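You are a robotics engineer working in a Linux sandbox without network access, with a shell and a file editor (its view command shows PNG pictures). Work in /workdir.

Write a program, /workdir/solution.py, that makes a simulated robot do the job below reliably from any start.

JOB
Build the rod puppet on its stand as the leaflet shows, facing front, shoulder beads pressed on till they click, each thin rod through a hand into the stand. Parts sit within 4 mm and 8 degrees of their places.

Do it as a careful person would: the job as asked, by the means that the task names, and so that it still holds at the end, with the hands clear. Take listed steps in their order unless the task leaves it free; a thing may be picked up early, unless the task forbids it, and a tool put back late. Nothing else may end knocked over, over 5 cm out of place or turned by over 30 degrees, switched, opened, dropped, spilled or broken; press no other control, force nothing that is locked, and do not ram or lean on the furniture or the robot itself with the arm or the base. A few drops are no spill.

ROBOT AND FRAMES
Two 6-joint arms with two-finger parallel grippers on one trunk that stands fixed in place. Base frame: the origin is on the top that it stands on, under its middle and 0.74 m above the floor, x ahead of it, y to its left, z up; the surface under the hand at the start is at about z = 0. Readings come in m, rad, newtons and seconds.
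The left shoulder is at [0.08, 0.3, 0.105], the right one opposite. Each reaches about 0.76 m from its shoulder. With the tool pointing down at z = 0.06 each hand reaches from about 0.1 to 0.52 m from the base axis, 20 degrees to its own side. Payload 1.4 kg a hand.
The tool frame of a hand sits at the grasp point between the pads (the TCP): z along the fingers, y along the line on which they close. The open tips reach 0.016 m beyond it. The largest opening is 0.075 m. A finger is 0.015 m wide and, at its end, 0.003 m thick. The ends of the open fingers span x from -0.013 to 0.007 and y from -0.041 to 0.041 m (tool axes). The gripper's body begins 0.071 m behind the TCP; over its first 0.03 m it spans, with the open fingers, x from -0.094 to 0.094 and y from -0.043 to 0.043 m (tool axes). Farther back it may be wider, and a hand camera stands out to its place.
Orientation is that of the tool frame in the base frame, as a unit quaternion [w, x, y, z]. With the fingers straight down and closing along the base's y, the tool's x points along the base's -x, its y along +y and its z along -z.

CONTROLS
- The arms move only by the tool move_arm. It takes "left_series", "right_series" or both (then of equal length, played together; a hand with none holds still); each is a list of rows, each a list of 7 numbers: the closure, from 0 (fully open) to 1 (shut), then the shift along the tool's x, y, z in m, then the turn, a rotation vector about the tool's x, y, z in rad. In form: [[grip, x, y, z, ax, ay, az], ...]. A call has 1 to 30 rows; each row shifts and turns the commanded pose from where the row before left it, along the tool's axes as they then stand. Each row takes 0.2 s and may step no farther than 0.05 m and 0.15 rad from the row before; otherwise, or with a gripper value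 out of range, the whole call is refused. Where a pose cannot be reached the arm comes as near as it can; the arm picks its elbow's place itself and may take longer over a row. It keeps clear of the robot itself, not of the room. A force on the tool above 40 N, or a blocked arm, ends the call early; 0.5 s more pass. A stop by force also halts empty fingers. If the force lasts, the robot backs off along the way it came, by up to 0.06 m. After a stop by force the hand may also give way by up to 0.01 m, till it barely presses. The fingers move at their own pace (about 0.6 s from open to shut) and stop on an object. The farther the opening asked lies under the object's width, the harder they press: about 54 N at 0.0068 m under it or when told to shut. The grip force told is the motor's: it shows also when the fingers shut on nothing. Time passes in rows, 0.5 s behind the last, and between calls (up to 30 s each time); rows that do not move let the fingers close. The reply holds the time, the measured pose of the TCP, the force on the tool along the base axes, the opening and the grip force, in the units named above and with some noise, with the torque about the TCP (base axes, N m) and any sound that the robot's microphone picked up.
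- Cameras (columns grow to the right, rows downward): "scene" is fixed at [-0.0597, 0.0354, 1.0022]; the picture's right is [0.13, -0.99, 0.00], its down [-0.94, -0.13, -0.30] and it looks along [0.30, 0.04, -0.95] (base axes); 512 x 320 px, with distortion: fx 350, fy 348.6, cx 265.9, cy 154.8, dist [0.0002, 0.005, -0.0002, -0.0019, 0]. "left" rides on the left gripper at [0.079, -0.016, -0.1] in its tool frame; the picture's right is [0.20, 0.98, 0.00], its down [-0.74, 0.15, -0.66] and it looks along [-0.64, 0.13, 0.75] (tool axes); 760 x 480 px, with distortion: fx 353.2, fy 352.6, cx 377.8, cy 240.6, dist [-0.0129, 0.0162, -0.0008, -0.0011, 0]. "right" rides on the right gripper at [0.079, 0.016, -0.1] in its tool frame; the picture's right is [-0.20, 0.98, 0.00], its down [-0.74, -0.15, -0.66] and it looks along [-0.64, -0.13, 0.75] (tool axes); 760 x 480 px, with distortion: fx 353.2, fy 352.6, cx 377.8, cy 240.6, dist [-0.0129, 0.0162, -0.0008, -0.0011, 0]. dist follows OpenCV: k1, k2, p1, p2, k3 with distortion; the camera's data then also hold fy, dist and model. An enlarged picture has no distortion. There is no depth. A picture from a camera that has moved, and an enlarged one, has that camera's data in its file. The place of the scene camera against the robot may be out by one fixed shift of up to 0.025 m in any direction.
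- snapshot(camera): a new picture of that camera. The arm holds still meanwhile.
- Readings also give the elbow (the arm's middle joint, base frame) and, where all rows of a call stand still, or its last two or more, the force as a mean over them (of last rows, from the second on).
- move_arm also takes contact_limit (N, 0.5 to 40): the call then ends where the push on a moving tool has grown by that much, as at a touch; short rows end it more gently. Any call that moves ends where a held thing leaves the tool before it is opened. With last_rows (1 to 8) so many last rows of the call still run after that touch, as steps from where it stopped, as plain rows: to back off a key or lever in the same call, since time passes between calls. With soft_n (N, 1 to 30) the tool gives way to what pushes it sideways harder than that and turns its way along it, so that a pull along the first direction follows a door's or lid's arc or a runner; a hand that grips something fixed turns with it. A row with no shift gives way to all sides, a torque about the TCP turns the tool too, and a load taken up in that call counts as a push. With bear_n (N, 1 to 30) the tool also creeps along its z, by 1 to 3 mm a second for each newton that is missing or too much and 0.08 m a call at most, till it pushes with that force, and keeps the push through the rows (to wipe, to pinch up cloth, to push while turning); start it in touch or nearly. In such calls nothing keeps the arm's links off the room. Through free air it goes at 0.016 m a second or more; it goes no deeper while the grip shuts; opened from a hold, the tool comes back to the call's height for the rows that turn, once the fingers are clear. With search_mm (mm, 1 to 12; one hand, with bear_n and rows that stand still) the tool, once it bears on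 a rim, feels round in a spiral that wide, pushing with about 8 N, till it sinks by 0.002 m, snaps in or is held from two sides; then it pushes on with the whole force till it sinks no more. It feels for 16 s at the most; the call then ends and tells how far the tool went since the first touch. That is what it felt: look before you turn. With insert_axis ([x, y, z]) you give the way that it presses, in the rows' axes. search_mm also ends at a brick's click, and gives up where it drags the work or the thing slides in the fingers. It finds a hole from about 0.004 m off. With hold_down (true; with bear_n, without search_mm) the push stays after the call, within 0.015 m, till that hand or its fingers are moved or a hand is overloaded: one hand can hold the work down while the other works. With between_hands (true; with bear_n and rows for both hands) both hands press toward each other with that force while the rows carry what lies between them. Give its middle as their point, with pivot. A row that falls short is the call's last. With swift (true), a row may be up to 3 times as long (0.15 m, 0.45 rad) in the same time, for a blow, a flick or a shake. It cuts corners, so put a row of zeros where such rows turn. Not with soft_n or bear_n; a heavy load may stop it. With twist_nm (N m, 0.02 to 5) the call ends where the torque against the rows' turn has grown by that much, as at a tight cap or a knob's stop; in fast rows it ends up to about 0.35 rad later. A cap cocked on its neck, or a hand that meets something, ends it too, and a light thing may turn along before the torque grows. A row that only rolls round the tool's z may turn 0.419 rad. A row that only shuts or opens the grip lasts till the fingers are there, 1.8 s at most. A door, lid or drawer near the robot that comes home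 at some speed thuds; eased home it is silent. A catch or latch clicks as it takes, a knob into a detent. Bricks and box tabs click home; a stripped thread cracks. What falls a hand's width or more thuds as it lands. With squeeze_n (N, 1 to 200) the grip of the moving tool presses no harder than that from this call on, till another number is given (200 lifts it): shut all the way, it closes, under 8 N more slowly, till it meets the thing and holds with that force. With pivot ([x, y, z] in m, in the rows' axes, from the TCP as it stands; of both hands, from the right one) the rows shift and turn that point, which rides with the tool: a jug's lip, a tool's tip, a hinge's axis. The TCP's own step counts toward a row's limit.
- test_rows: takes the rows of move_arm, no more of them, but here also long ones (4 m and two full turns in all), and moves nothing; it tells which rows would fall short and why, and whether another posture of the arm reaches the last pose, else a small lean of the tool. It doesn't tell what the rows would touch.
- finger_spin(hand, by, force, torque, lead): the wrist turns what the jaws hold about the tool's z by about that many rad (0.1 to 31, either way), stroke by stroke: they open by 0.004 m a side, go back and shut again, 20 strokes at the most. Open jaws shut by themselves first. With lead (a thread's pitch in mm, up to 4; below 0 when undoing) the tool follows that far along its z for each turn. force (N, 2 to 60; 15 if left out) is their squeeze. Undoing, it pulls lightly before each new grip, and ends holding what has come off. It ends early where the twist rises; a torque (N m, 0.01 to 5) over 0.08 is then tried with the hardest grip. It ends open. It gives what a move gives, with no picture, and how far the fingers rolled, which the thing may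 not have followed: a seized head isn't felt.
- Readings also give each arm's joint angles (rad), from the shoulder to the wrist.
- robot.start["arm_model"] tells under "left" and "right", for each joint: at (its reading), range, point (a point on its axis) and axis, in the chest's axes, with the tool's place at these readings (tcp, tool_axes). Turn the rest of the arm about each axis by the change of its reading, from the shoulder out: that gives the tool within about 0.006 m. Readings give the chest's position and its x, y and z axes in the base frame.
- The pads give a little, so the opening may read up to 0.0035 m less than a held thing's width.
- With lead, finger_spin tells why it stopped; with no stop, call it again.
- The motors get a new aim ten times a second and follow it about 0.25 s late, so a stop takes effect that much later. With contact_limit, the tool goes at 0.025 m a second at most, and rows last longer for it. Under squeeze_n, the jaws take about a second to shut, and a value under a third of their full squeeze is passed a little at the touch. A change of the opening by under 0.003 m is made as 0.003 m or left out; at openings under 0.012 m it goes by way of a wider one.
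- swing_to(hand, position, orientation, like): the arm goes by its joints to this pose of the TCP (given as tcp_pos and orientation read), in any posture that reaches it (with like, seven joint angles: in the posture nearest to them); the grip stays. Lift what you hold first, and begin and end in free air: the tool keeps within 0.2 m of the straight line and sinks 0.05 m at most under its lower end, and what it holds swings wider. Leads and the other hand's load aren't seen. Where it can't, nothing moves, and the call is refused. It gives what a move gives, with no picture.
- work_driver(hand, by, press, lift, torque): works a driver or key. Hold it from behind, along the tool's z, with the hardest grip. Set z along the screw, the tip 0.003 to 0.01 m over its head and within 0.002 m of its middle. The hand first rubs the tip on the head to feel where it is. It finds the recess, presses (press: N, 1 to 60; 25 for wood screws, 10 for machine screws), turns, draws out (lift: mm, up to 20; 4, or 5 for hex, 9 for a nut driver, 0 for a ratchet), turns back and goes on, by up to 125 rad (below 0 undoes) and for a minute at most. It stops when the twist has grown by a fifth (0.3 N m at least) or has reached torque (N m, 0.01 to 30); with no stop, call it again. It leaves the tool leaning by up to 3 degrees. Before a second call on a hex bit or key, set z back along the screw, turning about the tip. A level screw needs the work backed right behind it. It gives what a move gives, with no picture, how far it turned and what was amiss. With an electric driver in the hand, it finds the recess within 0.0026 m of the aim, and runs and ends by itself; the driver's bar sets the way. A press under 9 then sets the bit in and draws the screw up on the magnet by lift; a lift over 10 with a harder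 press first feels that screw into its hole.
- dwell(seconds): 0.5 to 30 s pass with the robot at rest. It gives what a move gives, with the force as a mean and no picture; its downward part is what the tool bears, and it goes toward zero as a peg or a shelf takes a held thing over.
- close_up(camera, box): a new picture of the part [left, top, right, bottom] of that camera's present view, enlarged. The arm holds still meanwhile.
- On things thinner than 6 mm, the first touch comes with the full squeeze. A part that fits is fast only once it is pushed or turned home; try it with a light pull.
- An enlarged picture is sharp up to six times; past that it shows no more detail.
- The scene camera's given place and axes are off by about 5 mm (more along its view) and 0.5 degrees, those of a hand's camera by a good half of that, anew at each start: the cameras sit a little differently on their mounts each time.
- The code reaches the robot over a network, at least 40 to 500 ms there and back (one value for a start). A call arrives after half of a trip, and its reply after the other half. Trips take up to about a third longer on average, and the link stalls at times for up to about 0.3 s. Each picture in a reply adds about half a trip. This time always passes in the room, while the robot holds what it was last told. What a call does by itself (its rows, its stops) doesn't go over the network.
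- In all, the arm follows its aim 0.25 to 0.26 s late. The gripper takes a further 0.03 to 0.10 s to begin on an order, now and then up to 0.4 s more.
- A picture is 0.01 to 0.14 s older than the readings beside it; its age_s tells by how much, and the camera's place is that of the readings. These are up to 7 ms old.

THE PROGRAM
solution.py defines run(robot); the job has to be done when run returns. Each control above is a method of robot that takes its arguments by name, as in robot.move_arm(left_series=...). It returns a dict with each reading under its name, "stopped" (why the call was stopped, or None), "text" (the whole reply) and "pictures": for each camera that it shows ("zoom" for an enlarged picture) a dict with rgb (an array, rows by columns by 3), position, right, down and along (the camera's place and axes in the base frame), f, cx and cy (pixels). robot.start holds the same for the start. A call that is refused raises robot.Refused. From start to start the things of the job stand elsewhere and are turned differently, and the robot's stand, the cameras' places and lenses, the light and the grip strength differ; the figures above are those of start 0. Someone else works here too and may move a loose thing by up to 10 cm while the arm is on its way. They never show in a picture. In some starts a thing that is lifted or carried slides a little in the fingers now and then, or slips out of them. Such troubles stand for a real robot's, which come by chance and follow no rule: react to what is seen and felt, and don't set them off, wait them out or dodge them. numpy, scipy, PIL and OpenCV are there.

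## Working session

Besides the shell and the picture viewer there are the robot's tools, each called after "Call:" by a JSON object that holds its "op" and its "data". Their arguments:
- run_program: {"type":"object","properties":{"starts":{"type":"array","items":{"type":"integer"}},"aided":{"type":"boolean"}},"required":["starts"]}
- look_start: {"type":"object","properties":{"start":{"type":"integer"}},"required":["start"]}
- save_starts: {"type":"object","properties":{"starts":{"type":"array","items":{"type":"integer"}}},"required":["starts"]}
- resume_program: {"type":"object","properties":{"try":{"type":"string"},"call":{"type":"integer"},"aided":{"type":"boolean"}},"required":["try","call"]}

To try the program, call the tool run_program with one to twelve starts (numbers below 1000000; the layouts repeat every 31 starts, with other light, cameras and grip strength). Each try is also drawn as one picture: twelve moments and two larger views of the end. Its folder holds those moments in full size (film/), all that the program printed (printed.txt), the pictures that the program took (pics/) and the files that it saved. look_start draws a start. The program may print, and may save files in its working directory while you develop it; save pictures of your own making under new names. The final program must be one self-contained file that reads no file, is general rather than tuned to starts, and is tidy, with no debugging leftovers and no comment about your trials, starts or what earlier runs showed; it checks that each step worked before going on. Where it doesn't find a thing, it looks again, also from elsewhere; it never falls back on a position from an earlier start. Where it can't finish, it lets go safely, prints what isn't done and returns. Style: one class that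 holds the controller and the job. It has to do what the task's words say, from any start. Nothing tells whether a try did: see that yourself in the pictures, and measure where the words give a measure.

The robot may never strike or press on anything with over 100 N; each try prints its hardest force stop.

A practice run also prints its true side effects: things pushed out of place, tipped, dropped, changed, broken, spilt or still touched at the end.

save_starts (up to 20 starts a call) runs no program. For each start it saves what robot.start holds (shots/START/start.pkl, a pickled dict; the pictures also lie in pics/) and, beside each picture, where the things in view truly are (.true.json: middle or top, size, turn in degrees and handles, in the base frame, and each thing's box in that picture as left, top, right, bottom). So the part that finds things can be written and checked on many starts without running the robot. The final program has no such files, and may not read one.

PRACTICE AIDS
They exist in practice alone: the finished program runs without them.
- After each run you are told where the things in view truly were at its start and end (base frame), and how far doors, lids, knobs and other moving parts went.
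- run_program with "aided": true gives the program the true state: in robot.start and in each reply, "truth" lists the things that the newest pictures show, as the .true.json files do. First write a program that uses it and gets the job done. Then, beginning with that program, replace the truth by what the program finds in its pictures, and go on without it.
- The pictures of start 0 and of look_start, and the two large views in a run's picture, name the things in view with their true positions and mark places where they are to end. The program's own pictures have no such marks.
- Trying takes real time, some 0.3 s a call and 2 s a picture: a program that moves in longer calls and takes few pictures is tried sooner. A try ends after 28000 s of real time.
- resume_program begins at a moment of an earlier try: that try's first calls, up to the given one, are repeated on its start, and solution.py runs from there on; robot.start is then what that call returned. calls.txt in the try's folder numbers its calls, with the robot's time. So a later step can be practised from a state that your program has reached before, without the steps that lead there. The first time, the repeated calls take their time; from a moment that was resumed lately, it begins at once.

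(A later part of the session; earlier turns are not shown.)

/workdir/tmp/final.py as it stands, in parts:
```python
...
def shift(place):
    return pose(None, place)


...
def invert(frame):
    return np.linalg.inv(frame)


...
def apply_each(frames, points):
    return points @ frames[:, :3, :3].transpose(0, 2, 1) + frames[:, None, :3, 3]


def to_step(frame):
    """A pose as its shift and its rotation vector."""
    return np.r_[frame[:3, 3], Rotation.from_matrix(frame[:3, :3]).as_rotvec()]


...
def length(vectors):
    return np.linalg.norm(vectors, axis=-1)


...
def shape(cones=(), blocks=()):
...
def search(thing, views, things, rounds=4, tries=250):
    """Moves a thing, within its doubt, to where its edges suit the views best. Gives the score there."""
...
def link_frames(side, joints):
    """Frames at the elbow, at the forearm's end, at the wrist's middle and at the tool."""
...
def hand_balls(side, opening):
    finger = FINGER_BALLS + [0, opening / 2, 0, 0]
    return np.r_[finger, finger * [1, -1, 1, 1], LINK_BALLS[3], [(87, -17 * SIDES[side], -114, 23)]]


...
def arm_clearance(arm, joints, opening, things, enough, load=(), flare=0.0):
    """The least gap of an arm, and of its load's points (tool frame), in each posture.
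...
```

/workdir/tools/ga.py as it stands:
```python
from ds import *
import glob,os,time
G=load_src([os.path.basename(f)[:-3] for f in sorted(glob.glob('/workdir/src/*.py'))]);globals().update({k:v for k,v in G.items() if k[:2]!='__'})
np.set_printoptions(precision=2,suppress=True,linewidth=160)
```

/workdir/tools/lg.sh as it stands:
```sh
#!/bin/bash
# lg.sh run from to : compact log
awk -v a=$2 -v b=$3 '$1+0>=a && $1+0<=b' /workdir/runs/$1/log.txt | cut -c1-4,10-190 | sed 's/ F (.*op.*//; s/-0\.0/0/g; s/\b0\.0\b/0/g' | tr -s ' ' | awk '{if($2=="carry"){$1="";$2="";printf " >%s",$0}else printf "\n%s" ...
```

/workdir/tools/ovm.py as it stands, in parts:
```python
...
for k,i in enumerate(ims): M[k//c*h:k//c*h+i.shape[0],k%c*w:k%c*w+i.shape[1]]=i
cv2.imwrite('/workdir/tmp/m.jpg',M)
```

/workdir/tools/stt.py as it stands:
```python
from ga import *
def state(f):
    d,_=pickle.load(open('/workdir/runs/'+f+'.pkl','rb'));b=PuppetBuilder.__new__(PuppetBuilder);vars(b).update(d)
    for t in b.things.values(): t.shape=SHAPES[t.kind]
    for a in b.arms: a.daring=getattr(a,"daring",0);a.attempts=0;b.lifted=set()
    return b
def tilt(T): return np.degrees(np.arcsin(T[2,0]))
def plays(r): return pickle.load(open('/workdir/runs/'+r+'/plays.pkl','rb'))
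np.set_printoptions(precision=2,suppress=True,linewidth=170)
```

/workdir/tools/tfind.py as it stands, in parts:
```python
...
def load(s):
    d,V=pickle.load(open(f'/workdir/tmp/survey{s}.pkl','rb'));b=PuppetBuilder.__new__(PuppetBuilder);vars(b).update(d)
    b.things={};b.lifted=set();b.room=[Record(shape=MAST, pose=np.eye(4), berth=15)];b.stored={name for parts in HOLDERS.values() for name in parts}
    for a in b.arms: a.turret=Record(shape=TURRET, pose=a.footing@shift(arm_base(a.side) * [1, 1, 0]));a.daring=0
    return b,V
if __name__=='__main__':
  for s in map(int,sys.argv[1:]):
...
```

Call:
{"op": "run_program", "data": {"starts": [53,84,115,16,23,0,1,2,3,4,5], "aided": true}}

```text
start 53: the program ran to its end; ended at 491 s after 2728 calls; force stops 0; side effects: none; picture: runs/024_start53/film.png
truly, at the start (base frame, m): thick main rod middle [0.367, -0.29, 0.101], turned -114.0 degrees; batik puppet skirt middle [0.394, 0.102, 0.039], turned 91.0 degrees; red sash ring middle [0.299, 0.084, 0.007], turned -29.0 degrees; green puppet torso middle [0.48, 0.179, 0.027], turned -35.0 degrees; white-faced puppet head middle [0.37, 0.233, 0.036], turned -123.0 degrees; gold puppet crown middle [0.316, 0.395, 0.021], turned -1.0 degrees; red-cuffed puppet arm middle [0.282, -0.229, 0.054], turned -117.0 degrees; thin hand rod middle [0.336, -0.361, 0.07], turned -114.0 degrees; blue-cuffed puppet arm middle [0.24, -0.311, 0.054], turned -118.0 degrees; thin hand rod middle [0.308, -0.425, 0.07], turned -114.0 degrees; rod holder middle [0.332, -0.357, 0.013], turned -114.0 degrees; arm holder middle [0.269, -0.274, 0.042], turned -117.0 degrees; red paint tin middle [0.604, -0.459, 0.025], turned -99.0 degrees; puppet leaflet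 middle [0.621, -0.097, 0.133], turned -99.0 degrees; white paint tin middle [0.568, -0.52, 0.025], turned -59.0 degrees
truly, at the end (base frame, m): thick main rod middle [0.367, -0.29, 0.101], turned -114.0 degrees; batik puppet skirt middle [0.394, 0.102, 0.039], turned 91.0 degrees; red sash ring middle [0.299, 0.084, 0.007], turned -29.0 degrees; green puppet torso middle [0.48, 0.179, 0.027], turned -35.0 degrees; blue collar middle [0.194, 0.129, 0.006], turned 86.0 degrees; white-faced puppet head middle [0.37, 0.233, 0.036], turned -123.0 degrees; gold puppet crown middle [0.316, 0.395, 0.021], turned -1.0 degrees; red-cuffed puppet arm middle [0.282, -0.229, 0.054], turned -117.0 degrees; thin hand rod middle [0.336, -0.361, 0.07], turned -114.0 degrees; blue-cuffed puppet arm middle [0.24, -0.311, 0.054], turned -118.0 degrees; thin hand rod middle [0.308, -0.425, 0.07], turned -114.0 degrees; rod holder middle [0.332, -0.357, 0.013], turned -114.0 degrees; arm holder middle [0.269, -0.274, 0.042], turned -117.0 degrees; white paint tin middle [0.568, -0.52, 0.025], turned -59.0 degrees; red paint tin middle [0.604, -0.459, 0.025], turned -99.0 degrees; puppet leaflet middle [0.621, -0.097, 0.133], turned -99.0 degrees
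2720

start 84: the program ran to its end; ended at 355 s after 2987 calls; force stops 0; side effects: none; picture: runs/024_start84/film.png
truly, at the start (base frame, m): thick main rod middle [0.367, -0.29, 0.101], turned -114.0 degrees; batik puppet skirt middle [0.394, 0.102, 0.039], turned 91.0 degrees; red sash ring middle [0.299, 0.084, 0.007], turned -29.0 degrees; green puppet torso middle [0.48, 0.179, 0.027], turned -35.0 degrees; blue collar middle [0.194, 0.129, 0.006], turned 86.0 degrees; white-faced puppet head middle [0.37, 0.233, 0.036], turned -123.0 degrees; gold puppet crown middle [0.316, 0.395, 0.021], turned -1.0 degrees; red-cuffed puppet arm middle [0.282, -0.229, 0.054], turned -117.0 degrees; thin hand rod middle [0.336, -0.361, 0.07], turned -114.0 degrees; blue-cuffed puppet arm middle [0.24, -0.311, 0.054], turned -118.0 degrees; thin hand rod middle [0.308, -0.425, 0.07], turned -114.0 degrees; rod holder middle [0.332, -0.357, 0.013], turned -114.0 degrees; arm holder middle [0.269, -0.274, 0.042], turned -117.0 degrees; red paint tin middle [0.604, -0.459, 0.025], turned -99.0 degrees; puppet leaflet middle [0.621, -0.097, 0.133], turned -99.0 degrees; white paint tin middle [0.568, -0.52, 0.025], turned -59.0 degrees
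truly, at the end (base frame, m): thick main rod middle [0.367, -0.29, 0.101], turned -114.0 degrees; batik puppet skirt middle [0.394, 0.102, 0.039], turned 91.0 degrees; red sash ring middle [0.299, 0.084, 0.007], turned -29.0 degrees; green puppet torso middle [0.48, 0.179, 0.027], turned -35.0 degrees; blue collar middle [0.194, 0.129, 0.006], turned 86.0 degrees; white-faced puppet head middle [0.37, 0.233, 0.036], turned -123.0 degrees; gold puppet crown middle [0.316, 0.395, 0.021], turned -1.0 degrees; red-cuffed puppet arm middle [0.282, -0.229, 0.054], turned -117.0 degrees; thin hand rod middle [0.336, -0.361, 0.07], turned -114.0 degrees; blue-cuffed puppet arm middle [0.24, -0.311, 0.054], turned -118.0 degrees; thin hand rod middle [0.308, -0.425, 0.07], turned -114.0 degrees; rod holder middle [0.332, -0.357, 0.013], turned -114.0 degrees; arm holder middle [0.269, -0.274, 0.042], turned -117.0 degrees; white paint tin middle [0.568, -0.52, 0.025], turned -59.0 degrees; red paint tin middle [0.604, -0.459, 0.025], turned -99.0 degrees; puppet leaflet middle [0.621, -0.097, 0.133], turned -99.0 degrees
2979

start 115: the program ran to its end; ended at 886 s after 2678 calls; force stops 0; side effects: none; picture: runs/024_start115/film.png
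truly, at the start (base frame, m): thick main rod middle [0.367, -0.29, 0.101], turned -114.0 degrees; batik puppet skirt middle [0.394, 0.102, 0.039], turned 91.0 degrees; red sash ring middle [0.299, 0.084, 0.007], turned -29.0 degrees; green puppet torso middle [0.48, 0.179, 0.027], turned -35.0 degrees; blue collar middle [0.194, 0.129, 0.006], turned 86.0 degrees; white-faced puppet head middle [0.37, 0.233, 0.036], turned -123.0 degrees; gold puppet crown middle [0.316, 0.395, 0.021], turned -1.0 degrees; red-cuffed puppet arm middle [0.282, -0.229, 0.054], turned -117.0 degrees; thin hand rod middle [0.336, -0.361, 0.07], turned -114.0 degrees; blue-cuffed puppet arm middle [0.24, -0.311, 0.054], turned -118.0 degrees; thin hand rod middle [0.308, -0.425, 0.07], turned -114.0 degrees; rod holder middle [0.332, -0.357, 0.013], turned -114.0 degrees; arm holder middle [0.269, -0.274, 0.042], turned -117.0 degrees; red paint tin middle [0.604, -0.459, 0.025], turned -99.0 degrees; puppet leaflet middle [0.621, -0.097, 0.133], turned -99.0 degrees; white paint tin middle [0.568, -0.52, 0.025], turned -59.0 degrees
truly, at the end (base frame, m): thick main rod middle [0.367, -0.29, 0.101], turned -114.0 degrees; batik puppet skirt middle [0.394, 0.102, 0.039], turned 91.0 degrees; red sash ring middle [0.299, 0.084, 0.007], turned -29.0 degrees; green puppet torso middle [0.48, 0.179, 0.027], turned -35.0 degrees; blue collar middle [0.194, 0.129, 0.006], turned 86.0 degrees; white-faced puppet head middle [0.37, 0.233, 0.036], turned -123.0 degrees; gold puppet crown middle [0.316, 0.395, 0.021], turned -1.0 degrees; red-cuffed puppet arm middle [0.282, -0.229, 0.054], turned -117.0 degrees; thin hand rod middle [0.336, -0.361, 0.07], turned -114.0 degrees; blue-cuffed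 puppet arm middle [0.24, -0.311, 0.054], turned -118.0 degrees; thin hand rod middle [0.308, -0.425, 0.07], turned -114.0 degrees; rod holder middle [0.332, -0.357, 0.013], turned -114.0 degrees; arm holder middle [0.269, -0.274, 0.042], turned -117.0 degrees; white paint tin middle [0.568, -0.52, 0.025], turned -59.0 degrees; red paint tin middle [0.604, -0.459, 0.025], turned -99.0 degrees; puppet leaflet middle [0.621, -0.097, 0.133], turned -99.0 degrees
2670

start 16: the program ran to its end; ended at 1478 s after 637 calls; force stops 0; side effects: none; picture: runs/024_start16/film.png
truly, at the start (base frame, m): thick main rod middle [0.508, -0.173, 0.101], turned -48.0 degrees; batik puppet skirt middle [0.298, 0.222, 0.039], turned 41.0 degrees; red sash ring middle [0.291, 0.141, 0.007], turned 158.0 degrees; green puppet torso middle [0.137, 0.226, 0.027], turned -80.0 degrees; blue collar middle [-0.092, 0.057, 0.006], turned -77.0 degrees; white-faced puppet head middle [0.194, 0.131, 0.036], turned 25.0 degrees; gold puppet crown middle [0.227, 0.375, 0.021], turned 149.0 degrees; red-cuffed puppet arm middle [0.416, -0.2, 0.054], turned -87.0 degrees; thin hand rod middle [0.56, -0.23, 0.07], turned -48.0 degrees; blue-cuffed puppet arm middle [0.42, -0.292, 0.054], turned -88.0 degrees; thin hand rod middle [0.607, -0.281, 0.07], turned -48.0 degrees; red shoulder bead middle [0.389, -0.358, 0.008], turned -23.0 degrees; red shoulder bead middle [0.54, -0.37, 0.008], turned 73.0 degrees; arm holder middle [0.427, -0.246, 0.042], turned -87.0 degrees; rod holder middle [0.554, -0.231, 0.013], turned -48.0 degrees; puppet leaflet middle [0.558, 0.12, 0.133], turned -54.0 degrees
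truly, at the end (base frame, m): thick main rod middle [0.331, -0.042, 0.101], turned -20.0 degrees; batik puppet skirt middle [0.331, -0.042, 0.065], turned 36.0 degrees; red sash ring middle [0.33, -0.042, 0.111], turned -167.0 degrees; green puppet torso middle [0.33, -0.042, 0.145], turned -53.0 degrees; blue collar middle [-0.092, 0.057, 0.006], turned -77.0 degrees; white-faced puppet head middle [0.194, 0.131, 0.036], turned 25.0 degrees; gold puppet crown middle [0.227, 0.375, 0.021], turned 149.0 degrees; red-cuffed puppet arm middle [0.291, -0.026, 0.133], turned -54.0 degrees; thin hand rod middle [0.56, -0.23, 0.07], turned -48.0 degrees; blue-cuffed puppet arm middle [0.336, -0.085, 0.133], turned -49.0 degrees; thin hand rod middle [0.608, -0.281, 0.07], turned -48.0 degrees; red shoulder bead middle [0.347, -0.065, 0.171], turned 73.0 degrees; red shoulder bead middle [0.312, -0.019, 0.171], turned 58.0 degrees
['second bead'] Setback('the right arm was stopped')

start 23: the program ran to its end; ended at 1473 s after 724 calls; force stops 0; side effects: none; picture: runs/024_start23/film.png
truly, at the start (base frame, m): thick main rod middle [0.45, -0.298, 0.101], turned -53.0 degrees; batik puppet skirt middle [0.175, -0.305, 0.039], turned 101.0 degrees; red sash ring middle [0.142, -0.114, 0.007], turned 79.0 degrees; green puppet torso middle [0.078, 0.11, 0.027], turned -22.0 degrees; blue collar middle [0.086, -0.001, 0.006], turned 132.0 degrees; white-faced puppet head middle [-0.114, 0.013, 0.036], turned 170.0 degrees; gold puppet crown middle [0.052, -0.125, 0.021], turned 85.0 degrees; red-cuffed puppet arm middle [0.24, -0.41, 0.054], turned -23.0 degrees; thin hand rod middle [0.497, -0.359, 0.07], turned -53.0 degrees; blue-cuffed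 puppet arm middle [0.325, -0.447, 0.054], turned -24.0 degrees; thin hand rod middle [0.539, -0.415, 0.07], turned -53.0 degrees; red shoulder bead middle [0.372, -0.603, 0.008], turned -78.0 degrees; arm holder middle [0.286, -0.42, 0.042], turned -23.0 degrees; puppet leaflet middle [0.508, -0.03, 0.133], turned -54.0 degrees; rod holder middle [0.491, -0.36, 0.013], turned -53.0 degrees
truly, at the end (base frame, m): thick main rod middle [0.281, -0.192, 0.101], turned -17.0 degrees; batik puppet skirt middle [0.281, -0.193, 0.065], turned 17.0 degrees; red sash ring middle [0.281, -0.192, 0.111], turned -24.0 degrees; green puppet torso middle [0.28, -0.192, 0.145], turned -55.0 degrees; blue collar middle [0.28, -0.192, 0.174], turned -41.0 degrees; white-faced puppet head middle [-0.114, 0.013, 0.036], turned 170.0 degrees; gold puppet crown middle [0.052, -0.125, 0.021], turned 85.0 degrees; red-cuffed puppet arm middle [0.242, -0.174, 0.133], turned -58.0 degrees; thin hand rod middle [0.497, -0.359, 0.07], turned -53.0 degrees; blue-cuffed puppet arm middle [0.283, -0.234, 0.133], turned -54.0 degrees; thin hand rod middle [0.539, -0.415, 0.07], turned -53.0 degrees; red shoulder bead middle [0.297, -0.216, 0.171], turned -57.0 degrees; red shoulder bead middle [0.264, -0.168, 0.171], turned -103.0 degrees; arm holder middle [0.287, -0.42, 0.042], turned -23.0 degrees; folded yellow t-shirt middle [-0.294, 0.423, 0.031], turned -53.0 degrees; folded yellow t-shirt middle [-0.289, 0.429, 0.01], turned -56.0 degrees
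['collar'] Setback('the left arm was stopped')

start 0: the program ran to its end; ended at 460 s after 237 calls; force stops 0; side effects: none; picture: runs/024_start0/film.png
truly, at the start (base frame, m): thick main rod middle [0.392, -0.166, 0.101], turned -99.0 degrees; batik puppet skirt middle [0.185, 0.06, 0.039], turned -83.0 degrees; red sash ring middle [0.247, 0.126, 0.007], turned 142.0 degrees; green puppet torso middle [0.341, 0.271, 0.027], turned -53.0 degrees; blue collar middle [0.241, 0.307, 0.006], turned -45.0 degrees; white-faced puppet head middle [0.334, 0.16, 0.036], turned 126.0 degrees; gold puppet crown middle [0.393, 0.372, 0.021], turned 37.0 degrees; red-cuffed puppet arm middle [0.117, -0.109, 0.054], turned -64.0 degrees; thin hand rod middle [0.379, -0.243, 0.07], turned -99.0 degrees; blue-cuffed puppet arm middle [0.157, -0.192, 0.054], turned -64.0 degrees; thin hand rod middle [0.368, -0.312, 0.07], turned -99.0 degrees; red shoulder bead middle [0.26, -0.335, 0.008], turned -99.0 degrees; red shoulder bead middle [0.298, -0.358, 0.008], turned 131.0 degrees; rod holder middle [0.375, -0.239, 0.013], turned -99.0 degrees; red paint tin middle [0.604, -0.388, 0.025], turned -99.0 degrees; white paint tin middle [0.568, -0.449, 0.025], turned -59.0 degrees
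truly, at the end (base frame, m): thick main rod middle [0.346, 0.019, 0.101], turned -69.0 degrees; batik puppet skirt middle [0.045, 0.163, 0.023], turned -95.0 degrees; red sash ring middle [0.247, 0.126, 0.007], turned 142.0 degrees; green puppet torso middle [0.341, 0.271, 0.027], turned -53.0 degrees; blue collar middle [0.241, 0.307, 0.006], turned -45.0 degrees; white-faced puppet head middle [0.334, 0.16, 0.036], turned 126.0 degrees; gold puppet crown middle [0.393, 0.372, 0.021], turned 37.0 degrees; red-cuffed puppet arm middle [0.117, -0.109, 0.054], turned -64.0 degrees; thin hand rod middle [0.38, -0.243, 0.07], turned -99.0 degrees; blue-cuffed puppet arm middle [0.157, -0.192, 0.054], turned -64.0 degrees; thin hand rod middle [0.368, -0.312, 0.07], turned -99.0 degrees; red shoulder bead middle [0.26, -0.335, 0.008], turned -99.0 degrees; red shoulder bead middle [0.298, -0.358, 0.008], turned 131.0 degrees; rod holder middle [0.375, -0.239, 0.013], turned -99.0 degrees; arm holder middle [0.145, -0.146, 0.042], turned -64.0 degrees
['main rod'] Setback('no arm can take the skirt')

start 1: the program ran to its end; ended at 1288 s after 628 calls; force stops 0; side effects: none; picture: runs/024_start1/film.png
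truly, at the start (base frame, m): thick main rod middle [0.383, -0.416, 0.101], turned -91.0 degrees; batik puppet skirt middle [0.485, -0.005, 0.039], turned 92.0 degrees; red sash ring middle [0.212, -0.173, 0.007], turned -98.0 degrees; green puppet torso middle [0.335, 0.24, 0.027], turned 10.0 degrees; blue collar middle [0.332, -0.042, 0.006], turned -80.0 degrees; white-faced puppet head middle [0.51, 0.157, 0.036], turned -52.0 degrees; gold puppet crown middle [0.419, -0.053, 0.021], turned -26.0 degrees; red-cuffed puppet arm middle [0.203, -0.394, 0.054], turned -137.0 degrees; thin hand rod middle [0.391, -0.489, 0.07], turned -90.0 degrees; blue-cuffed puppet arm middle [0.136, -0.457, 0.054], turned -137.0 degrees; thin hand rod middle [0.391, -0.559, 0.07], turned -90.0 degrees; red shoulder bead middle [0.226, -0.464, 0.008], turned -73.0 degrees; red shoulder bead middle [0.173, -0.576, 0.008], turned -114.0 degrees; arm holder middle [0.176, -0.432, 0.042], turned -137.0 degrees; rod holder middle [0.386, -0.487, 0.013], turned -90.0 degrees; folded yellow t-shirt middle [0.374, 0.649, 0.031], turned -98.0 degrees
truly, at the end (base frame, m): batik puppet skirt middle [0.346, -0.193, 0.065], turned 53.0 degrees; red sash ring middle [0.347, -0.192, 0.111], turned -59.0 degrees; green puppet torso middle [0.346, -0.192, 0.145], turned -99.0 degrees; blue collar middle [0.346, -0.191, 0.174], turned -82.0 degrees; white-faced puppet head middle [0.51, 0.157, 0.036], turned -52.0 degrees; gold puppet crown middle [0.419, -0.053, 0.021], turned -26.0 degrees; red-cuffed puppet arm middle [0.331, -0.153, 0.133], turned -99.0 degrees; thin hand rod middle [0.392, -0.49, 0.07], turned -90.0 degrees; blue-cuffed puppet arm middle [0.319, -0.225, 0.133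], turned -95.0 degrees; thin hand rod middle [0.392, -0.56, 0.07], turned -90.0 degrees; arm holder middle [0.177, -0.433, 0.042], turned -137.0 degrees; rod holder middle [0.386, -0.487, 0.013], turned -90.0 degrees; folded yellow t-shirt middle [0.374, 0.649, 0.031], turned -98.0 degrees; folded yellow t-shirt middle [0.382, 0.649, 0.01], turned -101.0 degrees
['second bead'] Setback('no arm can take the collar')

start 2: the program ran to its end; ended at 188 s after 97 calls; force stops 0; side effects: puppet rod is still touched; picture: runs/024_start2/film.png
truly, at the start (base frame, m): thick main rod middle [0.349, -0.426, 0.101], turned -93.0 degrees; batik puppet skirt middle [0.462, -0.041, 0.039], turned 58.0 degrees; red sash ring middle [0.108, -0.129, 0.007], turned 180.0 degrees; green puppet torso middle [0.379, 0.084, 0.027], turned 42.0 degrees; white-faced puppet head middle [0.246, 0.227, 0.036], turned -52.0 degrees; gold puppet crown middle [0.339, 0.177, 0.021], turned -7.0 degrees; red-cuffed puppet arm middle [0.15, -0.35, 0.054], turned -105.0 degrees; thin hand rod middle [0.345, -0.504, 0.07], turned -93.0 degrees; blue-cuffed puppet arm middle [0.126, -0.438, 0.054], turned -106.0 degrees; red shoulder bead middle [0.121, -0.592, 0.008], turned -29.0 degrees; red shoulder bead middle [0.237, -0.584, 0.008], turned -133.0 degrees; arm holder middle [0.147, -0.397, 0.042], turned -106.0 degrees; rod holder middle [0.34, -0.501, 0.013], turned -93.0 degrees; folded yellow t-shirt middle [0.374, 0.649, 0.031], turned -98.0 degrees; folded yellow t-shirt middle [0.382, 0.649, 0.01], turned -101.0 degrees
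truly, at the end (base frame, m): thick main rod middle [0.137, -0.143, 0.035], turned -16.0 degrees; batik puppet skirt middle [0.462, -0.041, 0.039], turned 58.0 degrees; red sash ring middle [0.108, -0.129, 0.007], turned 180.0 degrees; green puppet torso middle [0.379, 0.084, 0.027], turned 42.0 degrees; blue collar middle [0.204, 0.017, 0.006], turned -155.0 degrees; white-faced puppet head middle [0.246, 0.227, 0.036], turned -52.0 degrees; gold puppet crown middle [0.339, 0.177, 0.021], turned -7.0 degrees; red-cuffed puppet arm middle [0.15, -0.35, 0.054], turned -105.0 degrees; thin hand rod middle [0.345, -0.504, 0.07], turned -93.0 degrees; blue-cuffed puppet arm middle [0.126, -0.438, 0.054], turned -106.0 degrees; thin hand rod middle [0.342, -0.573, 0.07], turned -93.0 degrees; red shoulder bead middle [0.121, -0.592, 0.008], turned -29.0 degrees; red shoulder bead middle [0.237, -0.584, 0.008], turned -133.0 degrees; arm holder middle [0.147, -0.397, 0.042], turned -106.0 degrees; rod holder middle [0.34, -0.501, 0.013], turned -93.0 degrees; folded yellow t-shirt middle [0.374, 0.649, 0.031], turned -98.0 degrees
[] Setback('no arm can take the main rod')

start 3: the program ran to its end; ended at 670 s after 340 calls; force stops 0; side effects: none; picture: runs/024_start3/film.png
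truly, at the start (base frame, m): thick main rod middle [0.427, -0.06, 0.101], turned -99.0 degrees; batik puppet skirt middle [0.442, 0.297, 0.039], turned 144.0 degrees; red sash ring middle [0.259, 0.256, 0.007], turned 62.0 degrees; green puppet torso middle [0.466, 0.526, 0.027], turned -64.0 degrees; blue collar middle [0.236, 0.172, 0.006], turned 169.0 degrees; white-faced puppet head middle [0.35, 0.237, 0.036], turned 156.0 degrees; gold puppet crown middle [0.277, 0.494, 0.021], turned -99.0 degrees; red-cuffed puppet arm middle [0.248, -0.023, 0.054], turned -89.0 degrees; thin hand rod middle [0.415, -0.137, 0.07], turned -99.0 degrees; blue-cuffed puppet arm middle [0.249, -0.115, 0.054], turned -90.0 degrees; thin hand rod middle [0.404, -0.206, 0.07], turned -99.0 degrees; rod holder middle [0.41, -0.133, 0.013], turned -99.0 degrees; white paint tin middle [0.604, -0.343, 0.025], turned -59.0 degrees; red paint tin middle [0.639, -0.282, 0.025], turned -99.0 degrees; arm holder middle [0.258, -0.069, 0.042], turned -90.0 degrees; puppet leaflet middle [0.656, 0.08, 0.133], turned -99.0 degrees
truly, at the end (base frame, m): thick main rod middle [0.381, 0.125, 0.101], turned -88.0 degrees; batik puppet skirt middle [0.381, 0.125, 0.065], turned 115.0 degrees; red sash ring middle [0.381, 0.125, 0.111], turned 106.0 degrees; green puppet torso middle [0.381, 0.124, 0.145], turned -100.0 degrees; blue collar middle [0.236, 0.172, 0.006], turned 169.0 degrees; white-faced puppet head middle [0.35, 0.237, 0.036], turned 156.0 degrees; gold puppet crown middle [0.277, 0.494, 0.021], turned -99.0 degrees; red-cuffed puppet arm middle [0.25, -0.021, 0.054], turned -93.0 degrees; thin hand rod middle [0.415, -0.137, 0.07], turned -99.0 degrees; blue-cuffed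 puppet arm middle [0.249, -0.115, 0.054], turned -90.0 degrees; thin hand rod middle [0.404, -0.206, 0.07], turned -99.0 degrees; arm holder middle [0.258, -0.069, 0.042], turned -90.0 degrees; rod holder middle [0.41, -0.133, 0.013], turned -99.0 degrees
['torso'] Setback('no arm can take the red arm')

start 4: the program ran to its end; ended at 379 s after 176 calls; force stops 0; side effects: none; picture: runs/024_start4/film.png
truly, at the start (base frame, m): thick main rod middle [0.381, -0.271, 0.101], turned -90.0 degrees; red sash ring middle [0.122, 0.047, 0.007], turned 10.0 degrees; green puppet torso middle [0.257, 0.388, 0.027], turned -61.0 degrees; blue collar middle [0.172, -0.04, 0.006], turned -71.0 degrees; white-faced puppet head middle [0.226, 0.03, 0.036], turned -48.0 degrees; gold puppet crown middle [0.493, 0.196, 0.021], turned -71.0 degrees; red-cuffed puppet arm middle [0.222, -0.274, 0.054], turned -86.0 degrees; thin hand rod middle [0.382, -0.349, 0.07], turned -90.0 degrees; blue-cuffed puppet arm middle [0.229, -0.366, 0.054], turned -86.0 degrees; thin hand rod middle [0.383, -0.419, 0.07], turned -90.0 degrees; rod holder middle [0.377, -0.346, 0.013], turned -90.0 degrees; arm holder middle [0.235, -0.32, 0.042], turned -86.0 degrees; red paint tin middle [0.604, -0.459, 0.025], turned -99.0 degrees; puppet leaflet middle [0.621, -0.097, 0.133], turned -99.0 degrees; white paint tin middle [0.568, -0.52, 0.025], turned -59.0 degrees
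truly, at the end (base frame, m): thick main rod middle [0.345, -0.052, 0.101], turned -50.0 degrees; batik puppet skirt middle [0.184, 0.178, 0.023], turned 128.0 degrees; red sash ring middle [0.122, 0.047, 0.007], turned 10.0 degrees; blue collar middle [0.172, -0.04, 0.006], turned -71.0 degrees; white-faced puppet head middle [0.226, 0.03, 0.036], turned -48.0 degrees; gold puppet crown middle [0.493, 0.196, 0.021], turned -71.0 degrees; red-cuffed puppet arm middle [0.222, -0.274, 0.054], turned -86.0 degrees; thin hand rod middle [0.382, -0.349, 0.07], turned -90.0 degrees; blue-cuffed puppet arm middle [0.229, -0.366, 0.054], turned -86.0 degrees; thin hand rod middle [0.383, -0.419, 0.07], turned -90.0 degrees; red shoulder bead middle [0.206, -0.482, 0.008], turned 39.0 degrees; arm holder middle [0.235, -0.32, 0.042], turned -86.0 degrees; rod holder middle [0.377, -0.346, 0.013], turned -90.0 degrees
['main rod'] Setback('no arm can take the skirt')

start 5: the program ran to its end; ended at 1440 s after 875 calls; force stops 0; side effects: none; picture: runs/024_start5/film.png
truly, at the start (base frame, m): thick main rod middle [0.499, -0.148, 0.101], turned -65.0 degrees; batik puppet skirt middle [0.22, 0.08, 0.039], turned -76.0 degrees; red sash ring middle [0.211, -0.088, 0.007], turned -105.0 degrees; green puppet torso middle [0.311, 0.204, 0.027], turned 80.0 degrees; blue collar middle [0.253, -0.202, 0.006], turned -145.0 degrees; white-faced puppet head middle [0.177, 0.179, 0.036], turned -15.0 degrees; gold puppet crown middle [0.038, 0.138, 0.021], turned 169.0 degrees; red-cuffed puppet arm middle [0.412, -0.267, 0.054], turned -83.0 degrees; thin hand rod middle [0.533, -0.218, 0.07], turned -65.0 degrees; blue-cuffed puppet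 arm middle [0.423, -0.358, 0.054], turned -84.0 degrees; thin hand rod middle [0.563, -0.282, 0.07], turned -65.0 degrees; red shoulder bead middle [0.477, -0.469, 0.008], turned -62.0 degrees; arm holder middle [0.426, -0.311, 0.042], turned -83.0 degrees; rod holder middle [0.527, -0.218, 0.013], turned -65.0 degrees; puppet leaflet middle [0.558, 0.12, 0.133], turned -54.0 degrees; white paint tin middle [0.82, -0.216, 0.025], turned -14.0 degrees
truly, at the end (base frame, m): batik puppet skirt middle [0.331, -0.042, 0.065], turned -126.0 degrees; red sash ring middle [0.331, -0.042, 0.111], turned -161.0 degrees; green puppet torso middle [0.331, -0.042, 0.144], turned -53.0 degrees; blue collar middle [0.331, -0.042, 0.174], turned -169.0 degrees; white-faced puppet head middle [0.332, -0.039, 0.216], turned -54.0 degrees; gold puppet crown middle [0.33, -0.04, 0.261], turned 94.0 degrees; red-cuffed puppet arm middle [0.292, -0.025, 0.133], turned -56.0 degrees; thin hand rod middle [0.271, -0.036, 0.07], turned -45.0 degrees; blue-cuffed puppet arm middle [0.335, -0.084, 0.132], turned -51.0 degrees; thin hand rod middle [0.17, 0.06, 0.005], turned -124.0 degrees; red shoulder bead middle [0.348, -0.065, 0.171], turned 9.0 degrees; red shoulder bead middle [0.313, -0.018, 0.171], turned -46.0 degrees; arm holder middle [0.427, -0.312, 0.042], turned -84.0 degrees
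['first thin rod'] Setback('no arm can take the second thin rod')
```

```bash
cd /workdir; tools/lg.sh 024_start4 100 180 | cut -c1-330 | head -30; cat runs/024_start53/log.txt | head -4 | cut -c1-900
```

```text
 102 fit sll stand s60/585 d(-0.3 -0.3 0.3) r(-0.2 0 -0.1) main rod s84/182 d(0.8 -0.1 -1.6) r(-0.4 -0.1 0)
 102 measured (0.8 0.3 17.0) tilt (-0.1 0.4) (-0.1 0.2) > 8.0 (0.1 -0.9 8.6)
 108 fit sll stand s65/503 d(-0.1 0.2 0.3) r(-0.2 -0.1 -0.1) main rod s84/196 d(0.3 -0.2 0.2) r(-0.5 -0.3 0)
 108 measured (0.2 0.1 8.3) tilt (-0.5 0.4) (-0.1 0.1) > 3.0 (-0.6 -0.8 3.7) > 3.0 (-0.5 -1.0 4.1) > 3.0 (1.0 0.7 3.3) > 3.0 (0.4 -0.3 3.6) > -2.0 (0.2 -0.6 -0.9) > -4.4 (-0.2 -0.5 -2.1) > -5.6 (0.7 -0.5 -4.2) > 0 (0.2 0 0.3) > 0 (0 0.1 1.8)
 117 let go
 128 fit lsrl main rod s83/269 d(-0.1 0 -0.3) r(-0.1 0.1 0)
 128 home main rod top (0 0) h 0 | yaws | true 
 128 === STEP a skirt cpu 51
 133 plan skirt left tilt -59 w39 cost 7.3 at(245 198 0) 
 138 fit l skirt s83/183 d(-0.7 -0.6 0.6) r(0 0 0)
 142 fit l skirt s75/132 d(-0.3 0.6 0.4) r(0 0 0)
 144 picked op 38.3 off (-0.3 0 -0.4)
 147 STOPPED stopped in row 8 (left hand): the held thing left the tool; the commanded pose is now the measured one
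 148 FORGET skirt
 167 find skirt True ('0.58', '(100 -583 29)')
 167 SETBACK plan Setback no arm can take the skirt
 168 SETBACK plan Setback no arm can take the skirt
 169 SETBACK plan Setback no arm can take the skirt
 170 SETBACK plan Setback no arm can take the skirt
 171 SETBACK plan Setback no arm can take the skirt
 172 SETBACK plan Setback no arm can take the skirt
 173 SETBACK plan Setback no arm can take the skirt
 174 SETBACK plan Setback no arm can take the skirt
 175 SETBACK plan Setback no arm can take the skirt
 176 SETBACK plan Setback no arm can take the skirt
 176 ERROR [('<module>', 74), ('build', 2330), ('g', 32), ('persist', 2315), ('add_part', 2284), ('fetch', 2268), ('g', 32), ('plan', 1863), ('cheapest', 1917)] Setback('no arm can take
   8   14 {'stopped': None, 'text': "right hand would fall short: row 13, 14, 15, 16, 17, 18, 19, 20, 21, 22, 23, 24, 25, 26, 27, 28, 29, 30 (row 13: the arm would meet the robot's body; short by 0.004 m and 0.017 rad; no clear posture reaches the last pose from here)", 'right hand would fall short': "row 13, 14, 15, 16, 17, 18, 19, 20, 21, 22, 23, 24, 25, 26, 27, 28, 29, 30 (row 13: the arm would meet the robot's body; short by 0.004 m and 0.017 rad; no clear posture reaches the last pose from here)"}
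   8   14 {'stopped': None, 'text': "left hand would fall short: row 15, 16, 17, 18, 19, 20, 21, 22, 23, 24, 25, 26, 27, 28, 29, 30 (row 15: the arm would meet the robot's body; short by 0.004 m and 0.017 rad; no clear posture reaches the last pose from here)", 'left hand would fall short': "row 15, 16, 17, 18, 19, 20, 21, 22, 23, 24, 25, 26, 27, 28, 29, 30 (row 15: the arm would meet the robot's body; short by 0.004 m and 0.017 rad; no clear posture reaches the last pose from here)"}
   8   14 {'stopped': None, 'text': "left hand would fall short: row 19, 20, 21, 22, 23, 24, 25, 26, 27, 28, 29, 30 (row 19: the arm would meet the robot's body; short by 0.005 m and 0.017 rad; no clear posture reaches the last pose from here; it does with the tool turned by [-0.14, 0.506, -0.035] rad about the base axes)", 'left hand would fall short': "row 19, 20, 21, 22, 23, 24, 25, 26, 27, 28, 29, 30 (row 19: the arm would meet the robot's body; short by 0.005 m and 0.017 rad; no clear posture reaches the last pose from here; it does with the tool turned by [-0.14, 0.506, -0.035] rad about the base axes)"}
   8   14 100 67.0478765964508
```

```bash
cd /workdir; sed -n 142,149p runs/024_start4/calls.txt | cut -c1-220; ls runs/024_start4/pics | grep -v json | sed -n '48,66p' | tr '\n' ' '; cat > tmp/t4.py <<'E'
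import sys;sys.path.insert(0,'/workdir/tools')
from stt import *
for p in plays('024_start4'):
    if 143<=p['call']<=148: print(p['call'],p['by'][-3:],p['F'],[l for l in p['text'].split('\n') if any(w in l for w in('left_opening','left_gripper','heard','left_tcp','stopped'))])
E
python tmp/t4.py; grep -l "left the tool" runs/*/log.txt; grep -h "plan skirt" runs/02[2-4]*/log.txt | cut -c10-60 | awk '{print $5,$6}' | sort | uniq -c; grep -h "plan skirt" runs/*_start4/log.txt | cut -c1-70
```

```text
142 286.3 s close_up
143 288.1 s move_arm
144 289.9 s move_arm
145 291.6 s move_arm
146 293.2 s move_arm
147 295.9 s move_arm
148 297.4 s move_arm
149 298.6 s move_arm
120_zoom.png 124_zoom.png 127_zoom.png 128_zoom.png 131_zoom.png 146_zoom.png 147_zoom.png 150_zoom.png 154_zoom.png 159_scene.png 163_left.png 164_zoom.png 168_left.png 169_zoom.png 180_scene.png 181_scene.png 182_zoom.png 183_zoom.png 184_zoom.png 143 ['fetch', 'pick', 'glide'] [0.2, 1.0, 3.3] ['left_tcp_pos: [0.238, 0.2178, 0.0714]', 'left_opening: 0.0561', 'left_gripper_force: 0.1']
144 ['fetch', 'pick', 'open_to'] [-0.3, -0.6, 0.1] ['left_tcp_pos: [0.2384, 0.2179, 0.0714]', 'left_opening: 0.0383', 'left_gripper_force: 50.2']
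145 ['fetch', 'lift', 'glide'] [0.1, -0.8, -4.0] ['left_tcp_pos: [0.2381, 0.2178, 0.0838]', 'left_opening: 0.0383', 'left_gripper_force: 49.7']
146 ['fetch', 'lift', 'glide'] [-0.2, -0.4, -4.7] ['left_tcp_pos: [0.2379, 0.2177, 0.096]', 'left_opening: 0.0383', 'left_gripper_force: 50.2']
147 ['fetch', 'lift', 'glide'] [0.7, -0.2, -0.8] ['left_tcp_pos: [0.2378, 0.2179, 0.1252]', 'left_opening: 0.0', 'left_gripper_force: 37.0', 'stopped in row 8 (left hand): the held thing left the tool; the commanded pose is now the measured one']
148 ['recover', 'withdraw', 'glide'] [-0.9, -1.7, -3.5] ['left_tcp_pos: [0.2385, 0.218, 0.1323]', 'left_opening: 0.0', 'left_gripper_force: 36.1']
runs/024_start4/log.txt
      1 -24 w45
     32 -59 w39
 125  270 plan skirt left tilt -59 w39 cost 6.0 at(246 198 0)  ()
 101  217 plan skirt left tilt -59 w39 cost 6.0 at(246 198 0)  ()
 104  228 plan skirt left tilt -59 w39 cost 6.0 at(246 198 0)  ()
 133  265 plan skirt left tilt -59 w39 cost 6.0 at(246 198 0)  (0.00)
 146  281 plan skirt left tilt -59 w39 cost 6.0 at(246 198 0)  (0.00)
 133  269 plan skirt left tilt -59 w39 cost 7.3 at(245 198 0)  
```

View /workdir/runs/024_start4/film.png

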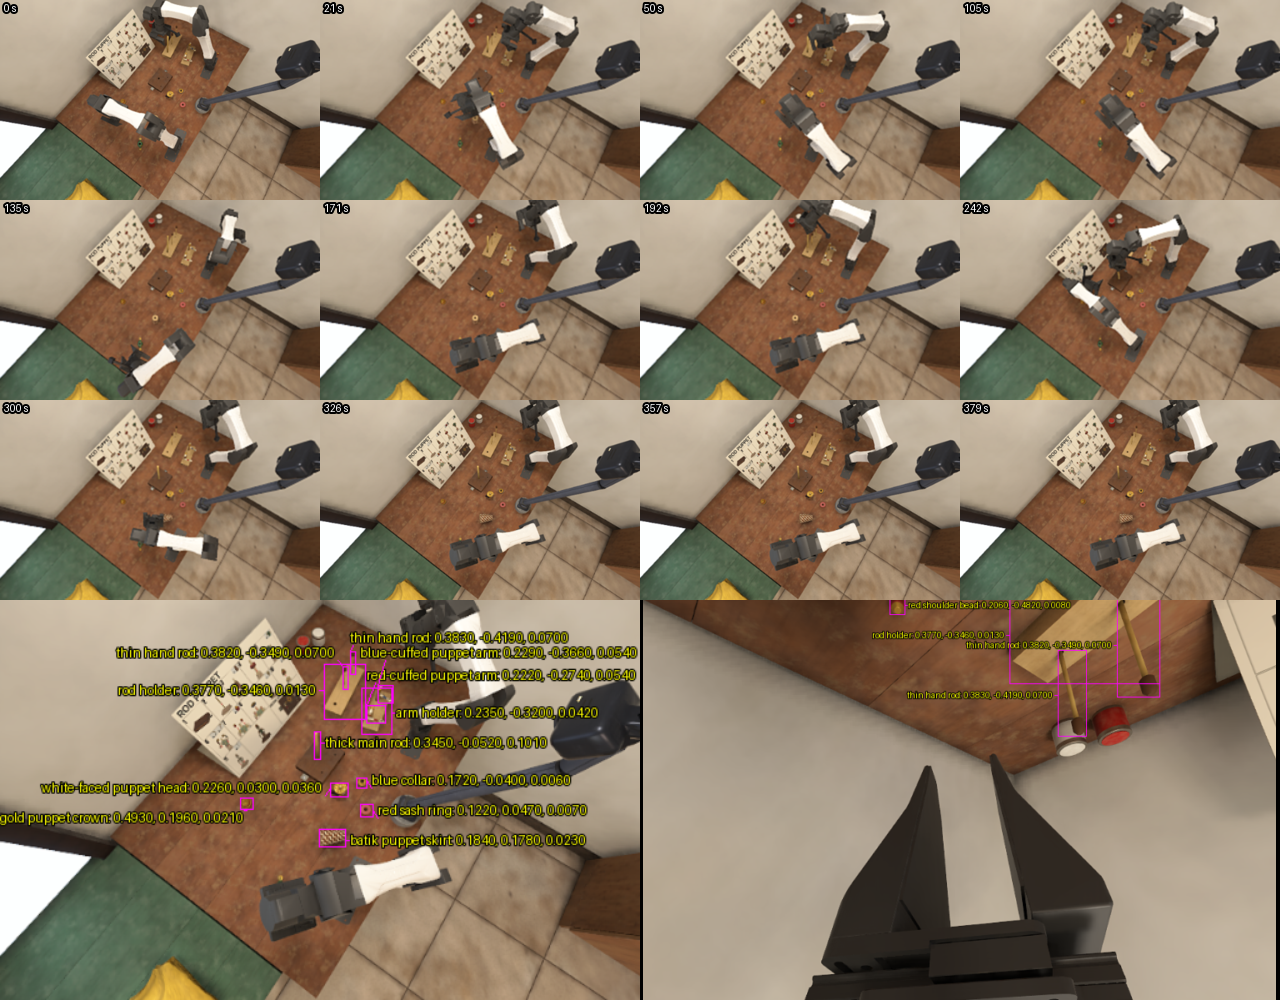

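```bash
cd /workdir; export OPENBLAS_NUM_THREADS=1; cat > tmp/m0.py <<'E'
import sys;sys.path.insert(0,'/workdir/tools')
from stt import *
import re,collections
D=[];why=collections.Counter()
for k in (53,84,115):
    for side,op,path,r in pickle.load(open('/workdir/runs/024_start%d/map.pkl'%k,'rb')):
        m=re.search(r'\(row (\d+): ([^;]*); short by ([\d.]+) m and ([\d.]+) rad',r['text'])
        if not m: why[k,r['text'][:60]]+=1;D.append(dict(k=k,side=side,op=op,path=path,row=99,q=None));continue
        row=int(m[1]);why[k,re.sub(r'\d+','N',m[2]),row<=8]+=1
        T=link_frames(side,path[row-1:row+1])[3];st=to_step(invert(T[0])@T[1]);sh=(float(m[3])*1000,float(m[4]))
        D.append(dict(k=k,side=side,op=op,path=path,row=row,why=m[2],st=(length(st[:3]),length(st[3:])),sh=sh))
for w in why.items(): print(w)
B=[d for d in D if 8<d['row']<99 and 'body' in d['why']]
a=np.array([[*d['st'],*d['sh']] for d in B]);print(a[:12]*[1,1000,1,1000]);print(np.percentile(a*[1,1000,1,1000],[1,10,50,90,99],axis=0))
pickle.dump(D,open('/workdir/tmp/D.pkl','wb'))
E
python tmp/m0.py; python -c "import torch" ; python -c "import numba"; python -c "import matplotlib"; which gcc
```

```text
((53, "the arm would meet the robot's body", False), 2443)
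((53, 'every row is in reach'), 273)
((53, "the arm would meet the robot's body", True), 4)
((84, "the arm would meet the robot's body", False), 2672)
((84, 'every row is in reach'), 304)
((84, "the arm would meet the robot's body", True), 3)
((115, 'the arm would meet the other arm', False), 97)
((115, "the arm would meet the robot's body", False), 1481)
((115, 'every row is in reach'), 1070)
((115, 'the arm would meet the other arm', True), 20)
((115, "the arm would meet the robot's body", True), 2)
[[ 3.72 13.57  4.   17.  ]
 [ 4.94 15.34  4.   17.  ]
 [ 3.91 15.29  5.   17.  ]
 [ 3.53 15.42  5.   17.  ]
 [ 8.43 33.12  8.   35.  ]
 [ 5.73 19.17  8.   35.  ]
 [ 2.38  7.83  3.   17.  ]
 [ 2.84 23.51  3.   17.  ]
 [ 3.62 20.96  3.   17.  ]
 [ 5.59 23.02  4.   17.  ]
 [ 3.85 16.13  4.   17.  ]
 [ 3.96 16.68  6.   35.  ]]
[[ 1.78  6.84  3.    0.  ]
 [ 2.75 11.52  3.   17.  ]
 [ 4.49 19.78  5.   17.  ]
 [ 7.49 33.95  8.   35.  ]
 [10.89 52.71 11.   52.9 ]]Traceback (most recent call last):
  File "<string>", line 1, in <module>
    import torch
ModuleNotFoundError: No module named 'torch'
Traceback (most recent call last):
  File "<string>", line 1, in <module>
    import numba
ModuleNotFoundError: No module named 'numba'
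Traceback (most recent call last):
  File "<string>", line 1, in <module>
    import matplotlib
ModuleNotFoundError: No module named 'matplotlib'
which: no gcc in (/usr/local/sbin:/usr/local/bin:/usr/sbin:/usr/bin:/sbin:/bin)
```

```bash
cd /workdir; export OPENBLAS_NUM_THREADS=1; cat > tmp/m1.py <<'E'
import sys;sys.path.insert(0,'/workdir/tools')
from stt import *
D=pickle.load(open('/workdir/tmp/D.pkl','rb'))
QB,OB,QF,OF,KB=[],[],[],[],[]
for d in D:
    m=np.where([1,0,0,0,1,1],SIDES[d['side']],1);P=d['path']*m
    if d['row']==99: 
        for i in (30,26,22,18,14): QF.append(P[i]);OF.append(d['op'])
    elif d['row']>8 and 'body' in d['why']:
        r=d['row'];back=np.clip(d['sh'][0]/d['st'][0],0.2,2.5)
        if r-back>8: QB.append(P[r]-back*(P[r]-P[r-1]));OB.append(d['op']);KB.append(d['k'])
        if r-6>=8: QF.append(P[r-6]);OF.append(d['op'])
QB,OB,QF,OF,KB=map(np.array,(QB,OB,QF,OF,KB))
if __name__=='__main__':
    print(len(QB),len(QF))
    arm=Record(side='left',footing=shift(500*UP),offsets=np.zeros(6),daring=0)
    g=np.concatenate([arm_clearance(arm,QB[s],OB[s],[Record(shape=MAST,pose=arm.footing,berth=15)],60) for s in np.array_split(np.arange(len(QB)),20)])
    for k in (53,115): print(k,np.percentile(g[KB==k],[1,10,25,50,75,90,99]))
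    # carving: least gap from grid points to my hand balls over all boundary postures
    Q,O=np.r_[QB,QF],np.r_[OB,OF];F=link_frames('left',Q)
    from scipy.spatial import cKDTree
    def field(frames,G):
        best=np.full(len(G),99.)
        for op in np.unique(O):
            H=hand_balls('left',op);C=apply_each(frames[O==op],H[:,:3])
            for r in np.unique(H[:,3].round()):
                c=C[:,H[:,3].round()==r].reshape(-1,3)
                best=np.minimum(best,cKDTree(c).query(G,distance_upper_bound=140)[0]-r)
        return best
    def img(frames,G,sh):
        f=field(frames,G.reshape(-1,3)).reshape(G.shape[:2]);im=cv2.applyColorMap(np.clip(f*4,0,255).astype(np.uint8),cv2.COLORMAP_TURBO);im[f<0]=0
        im=cv2.resize(im,None,fx=4,fy=4,interpolation=0);im[::100]=255;im[:,::100]=255;cv2.putText(im,sh,(5,15),0,.5,(255,255,255));return im
    ims=[]
    for z in (15,45,80,130):
        G=np.stack(np.meshgrid(np.arange(-100,500,4),np.arange(-200,200,4),[z],indexing='ij'),-1)[:,:,0][...,[1,0,2]];ims.append(img(F[3],G,'z=%d x-200..200 y-100..500'%z))
    cv2.imwrite('/workdir/tmp/m.jpg',np.hstack(ims))
E
python tmp/m1.py
```

```text
6580 13948
53 [-37.55 -10.42  -3.46   3.18  10.97  18.68  23.35]
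115 [-46.2  -35.   -27.   -12.23  -0.07   7.37  20.78]
```

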